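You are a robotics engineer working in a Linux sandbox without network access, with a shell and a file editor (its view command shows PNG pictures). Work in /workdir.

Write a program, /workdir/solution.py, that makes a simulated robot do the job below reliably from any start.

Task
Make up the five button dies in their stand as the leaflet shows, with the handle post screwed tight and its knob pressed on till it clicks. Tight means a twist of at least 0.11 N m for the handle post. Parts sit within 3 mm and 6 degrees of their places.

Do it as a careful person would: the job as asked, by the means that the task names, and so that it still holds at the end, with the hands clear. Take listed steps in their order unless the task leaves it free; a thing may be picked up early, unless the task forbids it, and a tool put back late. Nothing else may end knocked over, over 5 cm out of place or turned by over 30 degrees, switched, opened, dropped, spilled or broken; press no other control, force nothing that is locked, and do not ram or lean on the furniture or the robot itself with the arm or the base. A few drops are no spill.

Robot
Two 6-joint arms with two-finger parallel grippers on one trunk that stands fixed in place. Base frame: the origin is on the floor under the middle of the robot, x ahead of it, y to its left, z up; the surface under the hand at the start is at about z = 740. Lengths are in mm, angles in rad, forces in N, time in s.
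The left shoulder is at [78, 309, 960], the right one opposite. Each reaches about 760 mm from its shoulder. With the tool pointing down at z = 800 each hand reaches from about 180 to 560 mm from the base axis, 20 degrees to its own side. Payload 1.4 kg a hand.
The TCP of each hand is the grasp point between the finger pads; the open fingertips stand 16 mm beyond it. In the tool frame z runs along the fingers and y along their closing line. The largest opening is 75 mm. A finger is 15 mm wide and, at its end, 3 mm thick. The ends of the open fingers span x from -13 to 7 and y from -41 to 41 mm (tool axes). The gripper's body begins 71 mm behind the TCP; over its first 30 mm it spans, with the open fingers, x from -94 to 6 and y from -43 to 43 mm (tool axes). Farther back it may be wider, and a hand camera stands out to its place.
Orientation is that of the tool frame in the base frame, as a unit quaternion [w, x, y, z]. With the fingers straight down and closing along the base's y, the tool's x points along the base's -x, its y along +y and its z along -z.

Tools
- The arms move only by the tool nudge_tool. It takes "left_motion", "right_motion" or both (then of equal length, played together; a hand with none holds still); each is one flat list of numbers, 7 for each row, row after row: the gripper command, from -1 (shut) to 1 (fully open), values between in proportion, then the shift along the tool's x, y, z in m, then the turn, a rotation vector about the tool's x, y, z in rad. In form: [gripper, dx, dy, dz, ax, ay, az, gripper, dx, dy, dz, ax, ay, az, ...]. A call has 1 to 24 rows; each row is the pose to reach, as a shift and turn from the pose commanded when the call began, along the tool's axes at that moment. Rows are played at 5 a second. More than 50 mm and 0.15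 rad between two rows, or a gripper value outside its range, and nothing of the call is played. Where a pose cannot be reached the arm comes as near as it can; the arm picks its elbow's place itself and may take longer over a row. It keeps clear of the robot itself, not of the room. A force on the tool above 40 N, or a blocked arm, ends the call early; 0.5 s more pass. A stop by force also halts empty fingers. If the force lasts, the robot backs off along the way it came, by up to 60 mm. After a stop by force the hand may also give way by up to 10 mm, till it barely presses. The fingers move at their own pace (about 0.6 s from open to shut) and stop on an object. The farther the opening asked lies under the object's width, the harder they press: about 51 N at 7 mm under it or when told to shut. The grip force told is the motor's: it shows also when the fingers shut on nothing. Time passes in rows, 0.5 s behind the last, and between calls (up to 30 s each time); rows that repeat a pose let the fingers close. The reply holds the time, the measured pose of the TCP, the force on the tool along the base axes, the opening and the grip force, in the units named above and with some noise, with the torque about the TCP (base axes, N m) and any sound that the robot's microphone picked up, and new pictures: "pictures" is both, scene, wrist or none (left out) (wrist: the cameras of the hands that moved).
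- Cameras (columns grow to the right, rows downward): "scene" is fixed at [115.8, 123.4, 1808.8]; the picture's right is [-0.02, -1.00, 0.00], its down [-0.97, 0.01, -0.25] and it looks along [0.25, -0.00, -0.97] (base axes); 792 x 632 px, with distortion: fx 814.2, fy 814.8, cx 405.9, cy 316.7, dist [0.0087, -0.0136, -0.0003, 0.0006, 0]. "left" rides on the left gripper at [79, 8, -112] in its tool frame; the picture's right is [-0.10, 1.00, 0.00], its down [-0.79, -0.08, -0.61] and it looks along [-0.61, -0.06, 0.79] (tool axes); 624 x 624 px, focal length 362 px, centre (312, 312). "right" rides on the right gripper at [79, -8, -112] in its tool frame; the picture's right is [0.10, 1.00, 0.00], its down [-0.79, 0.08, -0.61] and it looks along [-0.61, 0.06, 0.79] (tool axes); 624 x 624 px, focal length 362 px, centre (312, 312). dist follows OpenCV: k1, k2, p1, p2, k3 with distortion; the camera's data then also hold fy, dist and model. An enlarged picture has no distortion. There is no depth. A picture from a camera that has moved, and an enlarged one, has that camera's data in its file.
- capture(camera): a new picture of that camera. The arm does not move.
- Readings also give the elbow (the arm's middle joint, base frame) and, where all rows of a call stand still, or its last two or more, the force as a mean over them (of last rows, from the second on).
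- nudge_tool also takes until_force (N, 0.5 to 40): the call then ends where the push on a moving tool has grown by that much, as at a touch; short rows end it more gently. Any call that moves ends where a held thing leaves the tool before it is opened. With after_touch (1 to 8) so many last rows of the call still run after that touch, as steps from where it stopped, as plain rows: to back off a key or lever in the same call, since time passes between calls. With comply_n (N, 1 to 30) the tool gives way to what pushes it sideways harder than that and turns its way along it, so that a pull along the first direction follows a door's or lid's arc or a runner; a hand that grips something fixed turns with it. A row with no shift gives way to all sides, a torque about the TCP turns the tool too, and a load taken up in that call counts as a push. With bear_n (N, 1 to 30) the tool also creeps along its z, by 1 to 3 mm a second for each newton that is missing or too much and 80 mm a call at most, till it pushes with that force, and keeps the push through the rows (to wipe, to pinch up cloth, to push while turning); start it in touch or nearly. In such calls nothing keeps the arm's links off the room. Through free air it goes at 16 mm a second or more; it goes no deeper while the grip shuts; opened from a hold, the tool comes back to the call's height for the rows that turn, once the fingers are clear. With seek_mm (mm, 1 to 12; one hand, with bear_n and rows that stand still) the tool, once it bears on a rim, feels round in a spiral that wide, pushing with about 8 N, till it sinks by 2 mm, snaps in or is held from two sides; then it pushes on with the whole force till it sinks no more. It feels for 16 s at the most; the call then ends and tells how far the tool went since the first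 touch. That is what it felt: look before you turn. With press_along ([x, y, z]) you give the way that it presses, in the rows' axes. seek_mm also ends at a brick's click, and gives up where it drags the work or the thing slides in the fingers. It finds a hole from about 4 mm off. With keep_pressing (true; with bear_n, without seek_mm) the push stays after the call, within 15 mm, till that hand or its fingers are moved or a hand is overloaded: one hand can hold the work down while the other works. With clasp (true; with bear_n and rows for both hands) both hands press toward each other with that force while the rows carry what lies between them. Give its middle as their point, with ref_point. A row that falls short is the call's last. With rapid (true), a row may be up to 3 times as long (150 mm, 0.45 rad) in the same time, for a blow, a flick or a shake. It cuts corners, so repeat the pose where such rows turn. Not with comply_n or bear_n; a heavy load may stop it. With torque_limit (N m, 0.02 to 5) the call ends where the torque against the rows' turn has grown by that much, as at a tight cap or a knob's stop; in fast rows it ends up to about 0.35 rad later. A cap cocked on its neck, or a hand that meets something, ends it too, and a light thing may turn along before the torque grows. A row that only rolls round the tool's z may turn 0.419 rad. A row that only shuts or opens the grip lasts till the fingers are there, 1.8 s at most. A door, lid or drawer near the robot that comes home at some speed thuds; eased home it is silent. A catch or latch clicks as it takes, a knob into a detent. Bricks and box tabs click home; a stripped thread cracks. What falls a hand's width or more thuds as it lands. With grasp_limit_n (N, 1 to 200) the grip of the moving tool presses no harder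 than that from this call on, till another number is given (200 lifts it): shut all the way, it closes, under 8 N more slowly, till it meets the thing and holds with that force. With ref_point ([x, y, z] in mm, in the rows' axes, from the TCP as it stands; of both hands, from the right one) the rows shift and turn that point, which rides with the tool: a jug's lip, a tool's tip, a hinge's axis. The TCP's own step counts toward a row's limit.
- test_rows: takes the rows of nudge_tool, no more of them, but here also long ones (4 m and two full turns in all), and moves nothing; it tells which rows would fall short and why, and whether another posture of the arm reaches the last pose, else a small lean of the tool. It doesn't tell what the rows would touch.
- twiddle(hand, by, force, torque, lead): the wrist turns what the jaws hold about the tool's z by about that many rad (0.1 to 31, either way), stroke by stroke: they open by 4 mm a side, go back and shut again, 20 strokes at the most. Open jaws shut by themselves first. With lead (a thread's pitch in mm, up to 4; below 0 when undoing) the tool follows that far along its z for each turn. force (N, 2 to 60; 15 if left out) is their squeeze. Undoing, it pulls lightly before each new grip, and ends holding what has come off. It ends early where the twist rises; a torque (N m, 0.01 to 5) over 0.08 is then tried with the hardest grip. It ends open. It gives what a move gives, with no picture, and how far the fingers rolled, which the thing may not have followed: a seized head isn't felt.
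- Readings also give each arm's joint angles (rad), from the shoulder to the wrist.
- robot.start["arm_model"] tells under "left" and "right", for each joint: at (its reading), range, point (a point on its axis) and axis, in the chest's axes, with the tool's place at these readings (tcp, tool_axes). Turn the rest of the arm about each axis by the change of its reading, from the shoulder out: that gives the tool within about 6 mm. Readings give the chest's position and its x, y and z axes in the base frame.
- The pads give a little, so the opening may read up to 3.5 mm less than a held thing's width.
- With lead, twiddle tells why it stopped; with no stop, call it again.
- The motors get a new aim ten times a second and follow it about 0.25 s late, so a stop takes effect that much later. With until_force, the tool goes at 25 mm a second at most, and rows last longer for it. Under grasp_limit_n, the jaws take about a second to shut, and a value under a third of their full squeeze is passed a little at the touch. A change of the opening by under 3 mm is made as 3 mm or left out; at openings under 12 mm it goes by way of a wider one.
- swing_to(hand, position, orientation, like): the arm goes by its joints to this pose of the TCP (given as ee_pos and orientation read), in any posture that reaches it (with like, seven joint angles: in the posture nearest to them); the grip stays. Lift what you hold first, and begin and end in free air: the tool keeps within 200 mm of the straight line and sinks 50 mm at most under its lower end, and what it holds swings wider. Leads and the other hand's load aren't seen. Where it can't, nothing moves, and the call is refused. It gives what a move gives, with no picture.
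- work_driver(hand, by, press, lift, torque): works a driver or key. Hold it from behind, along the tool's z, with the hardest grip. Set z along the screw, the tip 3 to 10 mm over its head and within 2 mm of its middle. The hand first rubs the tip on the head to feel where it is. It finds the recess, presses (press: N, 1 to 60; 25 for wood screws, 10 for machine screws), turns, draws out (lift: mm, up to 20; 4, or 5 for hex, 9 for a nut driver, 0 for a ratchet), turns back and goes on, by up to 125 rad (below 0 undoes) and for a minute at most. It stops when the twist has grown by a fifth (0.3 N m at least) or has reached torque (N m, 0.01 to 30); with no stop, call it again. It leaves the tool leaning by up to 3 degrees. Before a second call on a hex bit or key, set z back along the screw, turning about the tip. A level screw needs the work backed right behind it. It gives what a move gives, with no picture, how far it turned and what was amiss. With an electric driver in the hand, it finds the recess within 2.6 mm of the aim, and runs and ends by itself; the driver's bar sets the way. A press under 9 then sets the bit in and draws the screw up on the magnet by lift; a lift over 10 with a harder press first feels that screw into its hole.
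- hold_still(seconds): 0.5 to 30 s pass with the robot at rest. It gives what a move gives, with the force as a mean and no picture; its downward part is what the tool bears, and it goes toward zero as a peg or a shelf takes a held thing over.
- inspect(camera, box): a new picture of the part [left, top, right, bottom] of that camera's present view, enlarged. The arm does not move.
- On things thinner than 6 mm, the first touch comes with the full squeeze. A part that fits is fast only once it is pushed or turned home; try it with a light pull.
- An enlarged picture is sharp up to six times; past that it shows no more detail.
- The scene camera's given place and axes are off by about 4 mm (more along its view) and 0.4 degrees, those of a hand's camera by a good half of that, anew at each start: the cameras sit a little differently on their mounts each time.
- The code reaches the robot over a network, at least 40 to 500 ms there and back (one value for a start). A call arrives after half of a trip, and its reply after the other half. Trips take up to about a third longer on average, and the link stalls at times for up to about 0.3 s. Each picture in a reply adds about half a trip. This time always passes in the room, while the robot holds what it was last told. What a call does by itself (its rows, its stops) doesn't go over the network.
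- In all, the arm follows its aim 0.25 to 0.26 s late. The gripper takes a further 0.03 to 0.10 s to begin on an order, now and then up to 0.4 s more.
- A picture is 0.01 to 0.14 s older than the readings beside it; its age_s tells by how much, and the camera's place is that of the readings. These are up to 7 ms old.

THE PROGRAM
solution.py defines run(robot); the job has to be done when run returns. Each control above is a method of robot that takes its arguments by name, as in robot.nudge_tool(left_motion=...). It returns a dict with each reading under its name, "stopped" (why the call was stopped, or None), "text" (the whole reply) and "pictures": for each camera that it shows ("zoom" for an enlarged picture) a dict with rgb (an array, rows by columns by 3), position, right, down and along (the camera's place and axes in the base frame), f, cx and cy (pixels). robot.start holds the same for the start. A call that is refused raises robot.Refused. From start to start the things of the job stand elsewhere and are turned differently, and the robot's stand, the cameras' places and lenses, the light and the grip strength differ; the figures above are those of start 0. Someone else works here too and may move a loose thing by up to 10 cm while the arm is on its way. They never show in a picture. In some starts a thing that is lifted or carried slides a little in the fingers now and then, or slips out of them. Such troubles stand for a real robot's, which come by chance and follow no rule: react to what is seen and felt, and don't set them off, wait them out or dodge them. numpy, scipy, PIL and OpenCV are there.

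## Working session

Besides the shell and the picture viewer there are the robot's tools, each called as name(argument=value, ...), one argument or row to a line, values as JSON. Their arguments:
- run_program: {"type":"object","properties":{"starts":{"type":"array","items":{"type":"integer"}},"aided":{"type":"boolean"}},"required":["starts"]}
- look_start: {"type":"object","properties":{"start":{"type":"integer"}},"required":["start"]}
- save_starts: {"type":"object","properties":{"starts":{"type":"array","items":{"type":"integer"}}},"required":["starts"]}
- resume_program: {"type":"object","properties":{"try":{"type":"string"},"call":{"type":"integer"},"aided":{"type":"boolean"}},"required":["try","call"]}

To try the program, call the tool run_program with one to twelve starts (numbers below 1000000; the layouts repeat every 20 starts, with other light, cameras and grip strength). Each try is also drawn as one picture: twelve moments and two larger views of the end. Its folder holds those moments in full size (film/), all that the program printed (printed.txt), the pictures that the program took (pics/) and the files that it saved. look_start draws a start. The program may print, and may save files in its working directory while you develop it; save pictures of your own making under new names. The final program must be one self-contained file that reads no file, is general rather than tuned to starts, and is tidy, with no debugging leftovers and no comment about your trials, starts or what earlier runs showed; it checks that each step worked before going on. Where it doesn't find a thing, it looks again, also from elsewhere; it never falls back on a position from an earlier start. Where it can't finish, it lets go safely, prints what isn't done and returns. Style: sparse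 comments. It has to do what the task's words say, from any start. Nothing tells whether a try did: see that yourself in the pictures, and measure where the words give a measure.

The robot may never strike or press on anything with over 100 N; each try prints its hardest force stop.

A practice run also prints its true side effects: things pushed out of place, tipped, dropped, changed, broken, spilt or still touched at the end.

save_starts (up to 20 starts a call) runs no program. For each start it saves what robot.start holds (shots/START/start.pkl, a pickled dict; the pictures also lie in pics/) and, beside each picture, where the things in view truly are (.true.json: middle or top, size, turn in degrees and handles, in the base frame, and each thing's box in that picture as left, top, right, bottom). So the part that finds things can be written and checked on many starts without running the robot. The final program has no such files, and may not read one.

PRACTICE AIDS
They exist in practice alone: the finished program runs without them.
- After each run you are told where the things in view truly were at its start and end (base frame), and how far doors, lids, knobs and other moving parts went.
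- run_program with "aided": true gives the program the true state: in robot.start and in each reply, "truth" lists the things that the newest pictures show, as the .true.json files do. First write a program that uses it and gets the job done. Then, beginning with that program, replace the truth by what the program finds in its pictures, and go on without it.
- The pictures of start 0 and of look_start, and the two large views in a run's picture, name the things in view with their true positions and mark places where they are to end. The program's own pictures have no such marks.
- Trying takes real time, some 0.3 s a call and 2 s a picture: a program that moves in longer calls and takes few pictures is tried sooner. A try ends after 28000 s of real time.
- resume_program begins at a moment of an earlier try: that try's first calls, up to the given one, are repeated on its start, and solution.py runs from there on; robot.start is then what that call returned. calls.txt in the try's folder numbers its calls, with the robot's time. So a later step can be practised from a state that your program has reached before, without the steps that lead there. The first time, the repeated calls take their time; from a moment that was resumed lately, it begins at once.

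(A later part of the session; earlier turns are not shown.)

run_program(
  starts=[200,201,202,203,204,205,206,207,208,209],
)

```text
start 200: the program ran to its end; ended at 1365 s after 564 calls; force stops 0; side effects: none; picture: runs/032_start200/film.png
truly, at the start (base frame, mm): die stand middle [375.0, 142.0, 759.0], turned -130.0 degrees; smallest anvil middle [302.0, 375.0, 758.0], turned -90.0 degrees; smallest brass sleeve middle [285.0, -100.0, 759.0], turned -92.0 degrees; yellow plunger middle [464.0, -255.0, 762.0], turned -92.0 degrees; small anvil middle [377.0, -104.0, 758.0], turned -92.0 degrees; small brass sleeve middle [393.0, 449.0, 759.0], turned -90.0 degrees; green plunger middle [485.0, 524.0, 762.0], turned -90.0 degrees; medium anvil middle [394.0, 375.0, 758.0], turned -90.0 degrees; medium brass sleeve middle [469.0, -107.0, 759.0], turned -92.0 degrees; red plunger middle [393.0, 523.0, 762.0], turned -90.0 degrees; large anvil middle [372.0, -252.0, 758.0], turned -92.0 degrees; large brass sleeve middle [301.0, 449.0, 759.0], turned -90.0 degrees; blue plunger middle [374.0, -178.0, 762.0], turned -92.0 degrees; largest anvil middle [485.0, 450.0, 758.0], turned -90.0 degrees; largest brass sleeve middle [282.0, -174.0, 759.0], turned -92.0 degrees; black plunger middle [486.0, 376.0, 762.0], turned -90.0 degrees
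truly, at the end (base frame, mm): die stand middle [374.0, 142.0, 759.0], turned -130.0 degrees; smallest brass sleeve middle [358.0, 204.0, 793.0], turned -112.0 degrees; yellow plunger middle [358.0, 204.0, 813.0], turned 28.0 degrees; small brass sleeve middle [310.0, 146.0, 793.0], turned -180.0 degrees; green plunger middle [310.0, 146.0, 812.0], turned -120.0 degrees; medium brass sleeve middle [351.0, 82.0, 793.0], turned -61.0 degrees; red plunger middle [350.0, 82.0, 813.0], turned -136.0 degrees; large brass sleeve middle [423.0, 101.0, 793.0], turned -165.0 degrees; blue plunger middle [423.0, 101.0, 813.0], turned -2.0 degrees; largest brass sleeve middle [428.0, 177.0, 793.0], turned -96.0 degrees; black plunger middle [428.0, 176.0, 813.0], turned -105.0 degrees; handle post middle [374.0, 142.0, 814.0], turned -31.0 degrees; handle knob middle [374.0, 142.0, 867.0], turned -62.0 degrees; cream die tray middle [393.0, 449.0, 746.0], turned -90.0 degrees; grey die tray middle [374.0, -178.0, 746.0], turned -92.0 degrees
the yellow sleeve slipped out of the fingers
The dies are made up.

start 201: the program ran to its end; ended at 1189 s after 492 calls; force stops 0; side effects: none; picture: runs/032_start201/film.png
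truly, at the start (base frame, mm): die stand middle [365.0, 30.0, 759.0], turned 89.0 degrees; smallest anvil middle [270.0, 309.0, 758.0], turned -85.0 degrees; smallest brass sleeve middle [243.0, -247.0, 759.0], turned -82.0 degrees; yellow plunger middle [445.0, -370.0, 762.0], turned -82.0 degrees; small anvil middle [334.0, -235.0, 758.0], turned -82.0 degrees; small brass sleeve middle [356.0, 390.0, 759.0], turned -85.0 degrees; green plunger middle [442.0, 471.0, 762.0], turned -85.0 degrees; medium anvil middle [362.0, 316.0, 758.0], turned -85.0 degrees; medium brass sleeve middle [426.0, -223.0, 759.0], turned -82.0 degrees; red plunger middle [350.0, 464.0, 762.0], turned -85.0 degrees; large anvil middle [354.0, -382.0, 758.0], turned -82.0 degrees; large brass sleeve middle [264.0, 383.0, 759.0], turned -85.0 degrees; blue plunger middle [344.0, -308.0, 762.0], turned -82.0 degrees; largest anvil middle [447.0, 397.0, 758.0], turned -85.0 degrees; largest brass sleeve middle [253.0, -321.0, 759.0], turned -82.0 degrees; black plunger middle [453.0, 324.0, 762.0], turned -85.0 degrees
truly, at the end (base frame, mm): die stand middle [365.0, 29.0, 759.0], turned 89.0 degrees; smallest brass sleeve middle [416.0, -10.0, 793.0], turned -158.0 degrees; yellow plunger middle [416.0, -10.0, 813.0], turned -7.0 degrees; small brass sleeve middle [417.0, 65.0, 793.0], turned -101.0 degrees; green plunger middle [417.0, 65.0, 813.0], turned -176.0 degrees; medium brass sleeve middle [346.0, 91.0, 793.0], turned -22.0 degrees; red plunger middle [347.0, 91.0, 813.0], turned 169.0 degrees; large brass sleeve middle [301.0, 30.0, 793.0], turned -162.0 degrees; blue plunger middle [301.0, 30.0, 813.0], turned -7.0 degrees; largest brass sleeve middle [343.0, -31.0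, 793.0], turned -18.0 degrees; black plunger middle [343.0, -31.0, 813.0], turned -160.0 degrees; handle post middle [365.0, 29.0, 814.0], turned 23.0 degrees; handle knob middle [365.0, 29.0, 867.0], turned 52.0 degrees; cream die tray middle [356.0, 390.0, 746.0], turned -85.0 degrees; grey die tray middle [344.0, -308.0, 746.0], turned -82.0 degrees
the black sleeve slipped out of the fingers
The dies are made up.

start 202: the program ran to its end; ended at 1306 s after 533 calls; force stops 0; side effects: none; picture: runs/032_start202/film.png
truly, at the start (base frame, mm): die stand middle [341.0, 228.0, 759.0], turned 166.0 degrees; smallest anvil middle [258.0, 417.0, 758.0], turned -87.0 degrees; smallest brass sleeve middle [255.0, -78.0, 759.0], turned -94.0 degrees; yellow plunger middle [429.0, -238.0, 762.0], turned -94.0 degrees; small anvil middle [346.0, -84.0, 758.0], turned -94.0 degrees; small brass sleeve middle [347.0, 496.0, 759.0], turned -87.0 degrees; green plunger middle [435.0, 574.0, 762.0], turned -87.0 degrees; medium anvil middle [350.0, 422.0, 758.0], turned -87.0 degrees; medium brass sleeve middle [438.0, -90.0, 759.0], turned -94.0 degrees; red plunger middle [343.0, 570.0, 762.0], turned -87.0 degrees; large anvil middle [337.0, -232.0, 758.0], turned -94.0 degrees; large brass sleeve middle [255.0, 491.0, 759.0], turned -87.0 degrees; blue plunger middle [342.0, -158.0, 762.0], turned -94.0 degrees; largest anvil middle [438.0, 500.0, 758.0], turned -87.0 degrees; largest brass sleeve middle [250.0, -152.0, 759.0], turned -94.0 degrees; black plunger middle [442.0, 426.0, 762.0], turned -87.0 degrees
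truly, at the end (base frame, mm): die stand middle [341.0, 228.0, 759.0], turned 166.0 degrees; smallest brass sleeve middle [390.0, 268.0, 793.0], turned -3.0 degrees; yellow plunger middle [390.0, 268.0, 813.0], turned 11.0 degrees; small brass sleeve middle [317.0, 287.0, 793.0], turned -102.0 degrees; green plunger middle [317.0, 287.0, 813.0], turned -114.0 degrees; medium brass sleeve middle [277.0, 225.0, 793.0], turned -123.0 degrees; red plunger middle [277.0, 225.0, 813.0], turned -132.0 degrees; large brass sleeve middle [325.0, 167.0, 793.0], turned 108.0 degrees; blue plunger middle [325.0, 166.0, 813.0], turned -49.0 degrees; largest brass sleeve middle [395.0, 194.0, 793.0], turned -33.0 degrees; black plunger middle [395.0, 194.0, 813.0], turned -118.0 degrees; handle post middle [341.0, 228.0, 814.0], turned -2.0 degrees; handle knob middle [341.0, 228.0, 867.0], turned -34.0 degrees; cream die tray middle [347.0, 496.0, 746.0], turned -87.0 degrees; grey die tray middle [342.0, -158.0, 746.0], turned -94.0 degrees; leaflet middle [633.0, 205.0, 873.0], turned -90.0 degrees
the green plunger is not where it was
The dies are made up.

start 203: the program ran to its end; ended at 1886 s after 765 calls; force stops 0; side effects: none; picture: runs/032_start203/film.png
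truly, at the start (base frame, mm): die stand middle [278.0, 159.0, 759.0], turned 62.0 degrees; smallest anvil middle [207.0, 427.0, 758.0], turned -93.0 degrees; smallest brass sleeve middle [206.0, -47.0, 759.0], turned -96.0 degrees; yellow plunger middle [372.0, -215.0, 762.0], turned -96.0 degrees; small anvil middle [297.0, -57.0, 758.0], turned -96.0 degrees; small brass sleeve middle [303.0, 496.0, 759.0], turned -93.0 degrees; green plunger middle [398.0, 565.0, 762.0], turned -93.0 degrees; medium anvil middle [298.0, 422.0, 758.0], turned -93.0 degrees; medium brass sleeve middle [389.0, -68.0, 759.0], turned -96.0 degrees; red plunger middle [307.0, 570.0, 762.0], turned -93.0 degrees; large anvil middle [281.0, -204.0, 758.0], turned -96.0 degrees; large brass sleeve middle [211.0, 501.0, 759.0], turned -93.0 degrees; blue plunger middle [289.0, -131.0, 762.0], turned -96.0 degrees; largest anvil middle [394.0, 491.0, 758.0], turned -93.0 degrees; largest brass sleeve middle [198.0, -121.0, 759.0], turned -96.0 degrees; black plunger middle [390.0, 417.0, 762.0], turned -93.0 degrees
truly, at the end (base frame, mm): die stand middle [278.0, 159.0, 759.0], turned 62.0 degrees; smallest brass sleeve middle [306.0, 101.0, 793.0], turned -127.0 degrees; yellow plunger middle [306.0, 101.0, 812.0], turned -81.0 degrees; small brass sleeve middle [342.0, 168.0, 793.0], turned -150.0 degrees; green plunger middle [342.0, 168.0, 813.0], turned -152.0 degrees; medium brass sleeve middle [289.0, 222.0, 793.0], turned -6.0 degrees; red plunger middle [289.0, 221.0, 813.0], turned -151.0 degrees; large brass sleeve middle [221.0, 188.0, 793.0], turned -108.0 degrees; blue plunger middle [221.0, 187.0, 813.0], turned 9.0 degrees; largest brass sleeve middle [232.0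, 114.0, 793.0], turned -21.0 degrees; black plunger middle [231.0, 114.0, 813.0], turned 162.0 degrees; handle post middle [278.0, 159.0, 814.0], turned -37.0 degrees; handle knob middle [278.0, 159.0, 867.0], turned -36.0 degrees; cream die tray middle [303.0, 496.0, 746.0], turned -93.0 degrees; grey die tray middle [289.0, -131.0, 746.0], turned -96.0 degrees
The dies are made up.

start 204: the program ran to its end; ended at 1300 s after 542 calls; force stops 0; side effects: none; picture: runs/032_start204/film.png
truly, at the start (base frame, mm): die stand middle [373.0, 104.0, 759.0], turned 91.0 degrees; smallest anvil middle [291.0, 323.0, 758.0], turned -87.0 degrees; smallest brass sleeve middle [316.0, -145.0, 759.0], turned -97.0 degrees; yellow plunger middle [479.0, -315.0, 762.0], turned -97.0 degrees; small anvil middle [407.0, -157.0, 758.0], turned -97.0 degrees; small brass sleeve middle [380.0, 402.0, 759.0], turned -87.0 degrees; green plunger middle [468.0, 480.0, 762.0], turned -87.0 degrees; medium anvil middle [383.0, 328.0, 758.0], turned -87.0 degrees; medium brass sleeve middle [499.0, -169.0, 759.0], turned -97.0 degrees; red plunger middle [376.0, 476.0, 762.0], turned -87.0 degrees; large anvil middle [388.0, -303.0, 758.0], turned -97.0 degrees; large brass sleeve middle [288.0, 397.0, 759.0], turned -87.0 degrees; blue plunger middle [398.0, -230.0, 762.0], turned -97.0 degrees; largest anvil middle [472.0, 406.0, 758.0], turned -87.0 degrees; largest brass sleeve middle [306.0, -218.0, 759.0], turned -97.0 degrees; black plunger middle [475.0, 332.0, 762.0], turned -87.0 degrees
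truly, at the end (base frame, mm): die stand middle [372.0, 104.0, 759.0], turned 91.0 degrees; smallest brass sleeve middle [425.0, 67.0, 793.0], turned -83.0 degrees; yellow plunger middle [425.0, 67.0, 813.0], turned -37.0 degrees; small brass sleeve middle [423.0, 142.0, 793.0], turned -89.0 degrees; green plunger middle [423.0, 142.0, 812.0], turned -102.0 degrees; medium brass sleeve middle [351.0, 164.0, 793.0], turned 8.0 degrees; red plunger middle [351.0, 164.0, 813.0], turned 167.0 degrees; large brass sleeve middle [308.0, 102.0, 793.0], turned -147.0 degrees; blue plunger middle [309.0, 102.0, 813.0], turned -37.0 degrees; largest brass sleeve middle [355.0, 43.0, 793.0], turned -66.0 degrees; black plunger middle [355.0, 43.0, 812.0], turned -158.0 degrees; handle post middle [372.0, 104.0, 814.0], turned -9.0 degrees; handle knob middle [372.0, 104.0, 867.0], turned -50.0 degrees; cream die tray middle [380.0, 402.0, 746.0], turned -87.0 degrees; grey die tray middle [398.0, -230.0, 746.0], turned -97.0 degrees
The dies are made up.

start 205: the program ran to its end; ended at 1306 s after 525 calls; force stops 0; side effects: none; picture: runs/032_start205/film.png
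truly, at the start (base frame, mm): die stand middle [339.0, 171.0, 759.0], turned 109.0 degrees; smallest anvil middle [258.0, 437.0, 758.0], turned -93.0 degrees; smallest brass sleeve middle [233.0, -58.0, 759.0], turned -91.0 degrees; yellow plunger middle [415.0, -208.0, 762.0], turned -91.0 degrees; small anvil middle [325.0, -59.0, 758.0], turned -91.0 degrees; small brass sleeve middle [354.0, 506.0, 759.0], turned -93.0 degrees; green plunger middle [450.0, 574.0, 762.0], turned -93.0 degrees; medium anvil middle [350.0, 432.0, 758.0], turned -93.0 degrees; medium brass sleeve middle [417.0, -60.0, 759.0], turned -91.0 degrees; red plunger middle [359.0, 580.0, 762.0], turned -93.0 degrees; large anvil middle [323.0, -207.0, 758.0], turned -91.0 degrees; large brass sleeve middle [262.0, 511.0, 759.0], turned -93.0 degrees; blue plunger middle [324.0, -133.0, 762.0], turned -91.0 degrees; largest anvil middle [446.0, 500.0, 758.0], turned -93.0 degrees; largest brass sleeve middle [232.0, -132.0, 759.0], turned -91.0 degrees; black plunger middle [442.0, 426.0, 762.0], turned -93.0 degrees
truly, at the end (base frame, mm): die stand middle [339.0, 171.0, 759.0], turned 109.0 degrees; smallest brass sleeve middle [399.0, 152.0, 793.0], turned -31.0 degrees; yellow plunger middle [400.0, 151.0, 813.0], turned -16.0 degrees; small brass sleeve middle [375.0, 223.0, 793.0], turned -123.0 degrees; green plunger middle [374.0, 223.0, 813.0], turned -168.0 degrees; medium brass sleeve middle [300.0, 222.0, 793.0], turned -90.0 degrees; red plunger middle [300.0, 222.0, 813.0], turned 177.0 degrees; large brass sleeve middle [278.0, 150.0, 793.0], turned -153.0 degrees; blue plunger middle [279.0, 150.0, 813.0], turned -31.0 degrees; largest brass sleeve middle [339.0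, 107.0, 793.0], turned -60.0 degrees; black plunger middle [339.0, 107.0, 813.0], turned -169.0 degrees; handle post middle [339.0, 171.0, 814.0], turned -46.0 degrees; handle knob middle [339.0, 171.0, 867.0], turned -31.0 degrees; cream die tray middle [354.0, 506.0, 746.0], turned -93.0 degrees; grey die tray middle [324.0, -133.0, 746.0], turned -91.0 degrees
The dies are made up.

start 206: the program ran to its end; ended at 1511 s after 628 calls; force stops 0; side effects: none; picture: runs/032_start206/film.png
truly, at the start (base frame, mm): die stand middle [425.0, 116.0, 759.0], turned -155.0 degrees; smallest anvil middle [290.0, 368.0, 758.0], turned -97.0 degrees; smallest brass sleeve middle [286.0, -127.0, 759.0], turned -80.0 degrees; yellow plunger middle [493.0, -241.0, 762.0], turned -80.0 degrees; small anvil middle [377.0, -111.0, 758.0], turned -80.0 degrees; small brass sleeve middle [391.0, 429.0, 759.0], turned -97.0 degrees; green plunger middle [491.0, 491.0, 762.0], turned -97.0 degrees; medium anvil middle [381.0, 356.0, 758.0], turned -97.0 degrees; medium brass sleeve middle [467.0, -95.0, 759.0], turned -80.0 degrees; red plunger middle [400.0, 503.0, 762.0], turned -97.0 degrees; large anvil middle [403.0, -257.0, 758.0], turned -80.0 degrees; large brass sleeve middle [299.0, 441.0, 759.0], turned -97.0 degrees; blue plunger middle [390.0, -184.0, 762.0], turned -80.0 degrees; largest anvil middle [482.0, 417.0, 758.0], turned -97.0 degrees; largest brass sleeve middle [299.0, -200.0, 759.0], turned -80.0 degrees; black plunger middle [472.0, 344.0, 762.0], turned -97.0 degrees
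truly, at the end (base frame, mm): die stand middle [425.0, 116.0, 759.0], turned -155.0 degrees; smallest brass sleeve middle [436.0, 178.0, 793.0], turned -35.0 degrees; yellow plunger middle [436.0, 178.0, 812.0], turned 26.0 degrees; small brass sleeve middle [368.0, 146.0, 793.0], turned -142.0 degrees; green plunger middle [368.0, 145.0, 812.0], turned -143.0 degrees; medium brass sleeve middle [378.0, 72.0, 793.0], turned -65.0 degrees; red plunger middle [378.0, 71.0, 813.0], turned -172.0 degrees; large brass sleeve middle [452.0, 58.0, 793.0], turned 172.0 degrees; blue plunger middle [453.0, 58.0, 813.0], turned -65.0 degrees; largest brass sleeve middle [488.0, 124.0, 793.0], turned -35.0 degrees; black plunger middle [488.0, 123.0, 813.0], turned -128.0 degrees; handle post middle [425.0, 116.0, 814.0], turned -20.0 degrees; handle knob middle [425.0, 116.0, 867.0], turned -18.0 degrees; cream die tray middle [391.0, 429.0, 746.0], turned -97.0 degrees; grey die tray middle [390.0, -184.0, 746.0], turned -80.0 degrees
The dies are made up.

start 207: the program ran to its end; ended at 1380 s after 555 calls; force stops 0; side effects: none; picture: runs/032_start207/film.png
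truly, at the start (base frame, mm): die stand middle [439.0, 61.0, 759.0], turned -22.0 degrees; smallest anvil middle [298.0, 348.0, 758.0], turned -93.0 degrees; smallest brass sleeve middle [318.0, -141.0, 759.0], turned -90.0 degrees; yellow plunger middle [502.0, -289.0, 762.0], turned -90.0 degrees; small anvil middle [410.0, -141.0, 758.0], turned -90.0 degrees; small brass sleeve middle [394.0, 418.0, 759.0], turned -93.0 degrees; green plunger middle [490.0, 487.0, 762.0], turned -93.0 degrees; medium anvil middle [390.0, 344.0, 758.0], turned -93.0 degrees; medium brass sleeve middle [502.0, -141.0, 759.0], turned -90.0 degrees; red plunger middle [398.0, 491.0, 762.0], turned -93.0 degrees; large anvil middle [410.0, -289.0, 758.0], turned -90.0 degrees; large brass sleeve middle [302.0, 422.0, 759.0], turned -93.0 degrees; blue plunger middle [410.0, -215.0, 762.0], turned -90.0 degrees; largest anvil middle [486.0, 413.0, 758.0], turned -93.0 degrees; largest brass sleeve middle [318.0, -215.0, 759.0], turned -90.0 degrees; black plunger middle [482.0, 339.0, 762.0], turned -93.0 degrees
truly, at the end (base frame, mm): die stand middle [439.0, 61.0, 759.0], turned -22.0 degrees; smallest brass sleeve middle [385.0, 26.0, 793.0], turned -105.0 degrees; yellow plunger middle [385.0, 26.0, 813.0], turned -74.0 degrees; small brass sleeve middle [453.0, -1.0, 793.0], turned -166.0 degrees; green plunger middle [454.0, -1.0, 813.0], turned -168.0 degrees; medium brass sleeve middle [502.0, 56.0, 793.0], turned -15.0 degrees; red plunger middle [502.0, 56.0, 813.0], turned -153.0 degrees; large brass sleeve middle [462.0, 120.0, 793.0], turned -108.0 degrees; blue plunger middle [462.0, 120.0, 813.0], turned -15.0 degrees; largest brass sleeve middle [389.0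, 102.0, 793.0], turned -90.0 degrees; black plunger middle [389.0, 102.0, 813.0], turned -138.0 degrees; handle post middle [439.0, 61.0, 814.0], turned -120.0 degrees; handle knob middle [439.0, 61.0, 867.0], turned -90.0 degrees; cream die tray middle [394.0, 418.0, 746.0], turned -93.0 degrees; grey die tray middle [410.0, -215.0, 746.0], turned -90.0 degrees
The dies are made up.

start 208: the program ran to its end; ended at 1289 s after 550 calls; force stops 0; side effects: none; picture: runs/032_start208/film.png
truly, at the start (base frame, mm): die stand middle [348.0, 165.0, 759.0], turned -15.0 degrees; smallest anvil middle [296.0, 424.0, 758.0], turned -89.0 degrees; smallest brass sleeve middle [303.0, -83.0, 759.0], turned -84.0 degrees; yellow plunger middle [502.0, -211.0, 762.0], turned -84.0 degrees; small anvil middle [395.0, -73.0, 758.0], turned -84.0 degrees; small brass sleeve middle [387.0, 499.0, 759.0], turned -89.0 degrees; green plunger middle [478.0, 574.0, 762.0], turned -89.0 degrees; medium anvil middle [388.0, 425.0, 758.0], turned -89.0 degrees; medium brass sleeve middle [486.0, -64.0, 759.0], turned -84.0 degrees; red plunger middle [386.0, 573.0, 762.0], turned -89.0 degrees; large anvil middle [410.0, -220.0, 758.0], turned -84.0 degrees; large brass sleeve middle [295.0, 498.0, 759.0], turned -89.0 degrees; blue plunger middle [402.0, -147.0, 762.0], turned -84.0 degrees; largest anvil middle [479.0, 500.0, 758.0], turned -89.0 degrees; largest brass sleeve middle [311.0, -156.0, 759.0], turned -84.0 degrees; black plunger middle [480.0, 426.0, 762.0], turned -89.0 degrees
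truly, at the end (base frame, mm): die stand middle [347.0, 165.0, 759.0], turned -15.0 degrees; smallest brass sleeve middle [298.0, 125.0, 793.0], turned -54.0 degrees; yellow plunger middle [298.0, 125.0, 813.0], turned -40.0 degrees; small brass sleeve middle [370.0, 105.0, 793.0], turned -164.0 degrees; green plunger middle [370.0, 105.0, 813.0], turned -165.0 degrees; medium brass sleeve middle [411.0, 168.0, 793.0], turned -8.0 degrees; red plunger middle [411.0, 168.0, 813.0], turned -149.0 degrees; large brass sleeve middle [363.0, 227.0, 793.0], turned -104.0 degrees; blue plunger middle [364.0, 227.0, 813.0], turned -24.0 degrees; largest brass sleeve middle [294.0, 200.0, 793.0], turned -69.0 degrees; black plunger middle [294.0, 200.0, 813.0], turned -134.0 degrees; handle post middle [347.0, 165.0, 814.0], turned -9.0 degrees; handle knob middle [347.0, 165.0, 867.0], turned -8.0 degrees; cream die tray middle [387.0, 499.0, 746.0], turned -89.0 degrees; grey die tray middle [402.0, -147.0, 746.0], turned -84.0 degrees
The dies are made up.

start 209: the program ran to its end; ended at 1642 s after 589 calls; force stops 0; side effects: none; picture: runs/032_start209/film.png
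truly, at the start (base frame, mm): die stand middle [321.0, 194.0, 759.0], turned 84.0 degrees; smallest anvil middle [205.0, 381.0, 758.0], turned -93.0 degrees; smallest brass sleeve middle [180.0, -90.0, 759.0], turned -88.0 degrees; yellow plunger middle [370.0, -231.0, 762.0], turned -88.0 degrees; small anvil middle [272.0, -86.0, 758.0], turned -88.0 degrees; small brass sleeve middle [301.0, 450.0, 759.0], turned -93.0 degrees; green plunger middle [397.0, 519.0, 762.0], turned -93.0 degrees; medium anvil middle [297.0, 376.0, 758.0], turned -93.0 degrees; medium brass sleeve middle [364.0, -83.0, 759.0], turned -88.0 degrees; red plunger middle [305.0, 524.0, 762.0], turned -93.0 degrees; large anvil middle [278.0, -234.0, 758.0], turned -88.0 degrees; large brass sleeve middle [209.0, 455.0, 759.0], turned -93.0 degrees; blue plunger middle [275.0, -160.0, 762.0], turned -88.0 degrees; largest anvil middle [393.0, 445.0, 758.0], turned -93.0 degrees; largest brass sleeve middle [183.0, -164.0, 759.0], turned -88.0 degrees; black plunger middle [389.0, 371.0, 762.0], turned -93.0 degrees
truly, at the end (base frame, mm): die stand middle [321.0, 194.0, 759.0], turned 84.0 degrees; smallest brass sleeve middle [367.0, 150.0, 793.0], turned -11.0 degrees; yellow plunger middle [367.0, 150.0, 813.0], turned 3.0 degrees; small brass sleeve middle [376.0, 224.0, 793.0], turned -154.0 degrees; green plunger middle [376.0, 224.0, 812.0], turned -123.0 degrees; medium brass sleeve middle [308.0, 256.0, 793.0], turned 17.0 degrees; red plunger middle [307.0, 256.0, 813.0], turned -138.0 degrees; large brass sleeve middle [257.0, 201.0, 793.0], turned -48.0 degrees; blue plunger middle [256.0, 201.0, 813.0], turned -12.0 degrees; largest brass sleeve middle [294.0, 135.0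, 793.0], turned -72.0 degrees; black plunger middle [293.0, 135.0, 813.0], turned -123.0 degrees; handle post middle [321.0, 194.0, 814.0], turned -28.0 degrees; handle knob middle [321.0, 194.0, 867.0], turned -57.0 degrees; cream die tray middle [301.0, 450.0, 746.0], turned -93.0 degrees; grey die tray middle [275.0, -160.0, 746.0], turned -88.0 degrees
The dies are made up.
```

```bash
cd /workdir && ls runs/032_start200 runs/032_start200/film | head -40; head -3 runs/032_start200/calls.txt | cut -c1-200; cat runs/032_start200/printed.txt | tail -5
```

```text
runs/032_start200:
calls.txt
film
film.png
pics
printed.txt
solution.py

runs/032_start200/film:
00_0s.png
01_53s.png
02_102s.png
03_150s.png
04_217s.png
05_314s.png
06_490s.png
07_674s.png
08_880s.png
09_1029s.png
10_1204s.png
11_1365s.png
1 7.1 s nudge_tool
2 9.7 s nudge_tool
3 12.7 s nudge_tool
the yellow sleeve slipped out of the fingers
The dies are made up.
```

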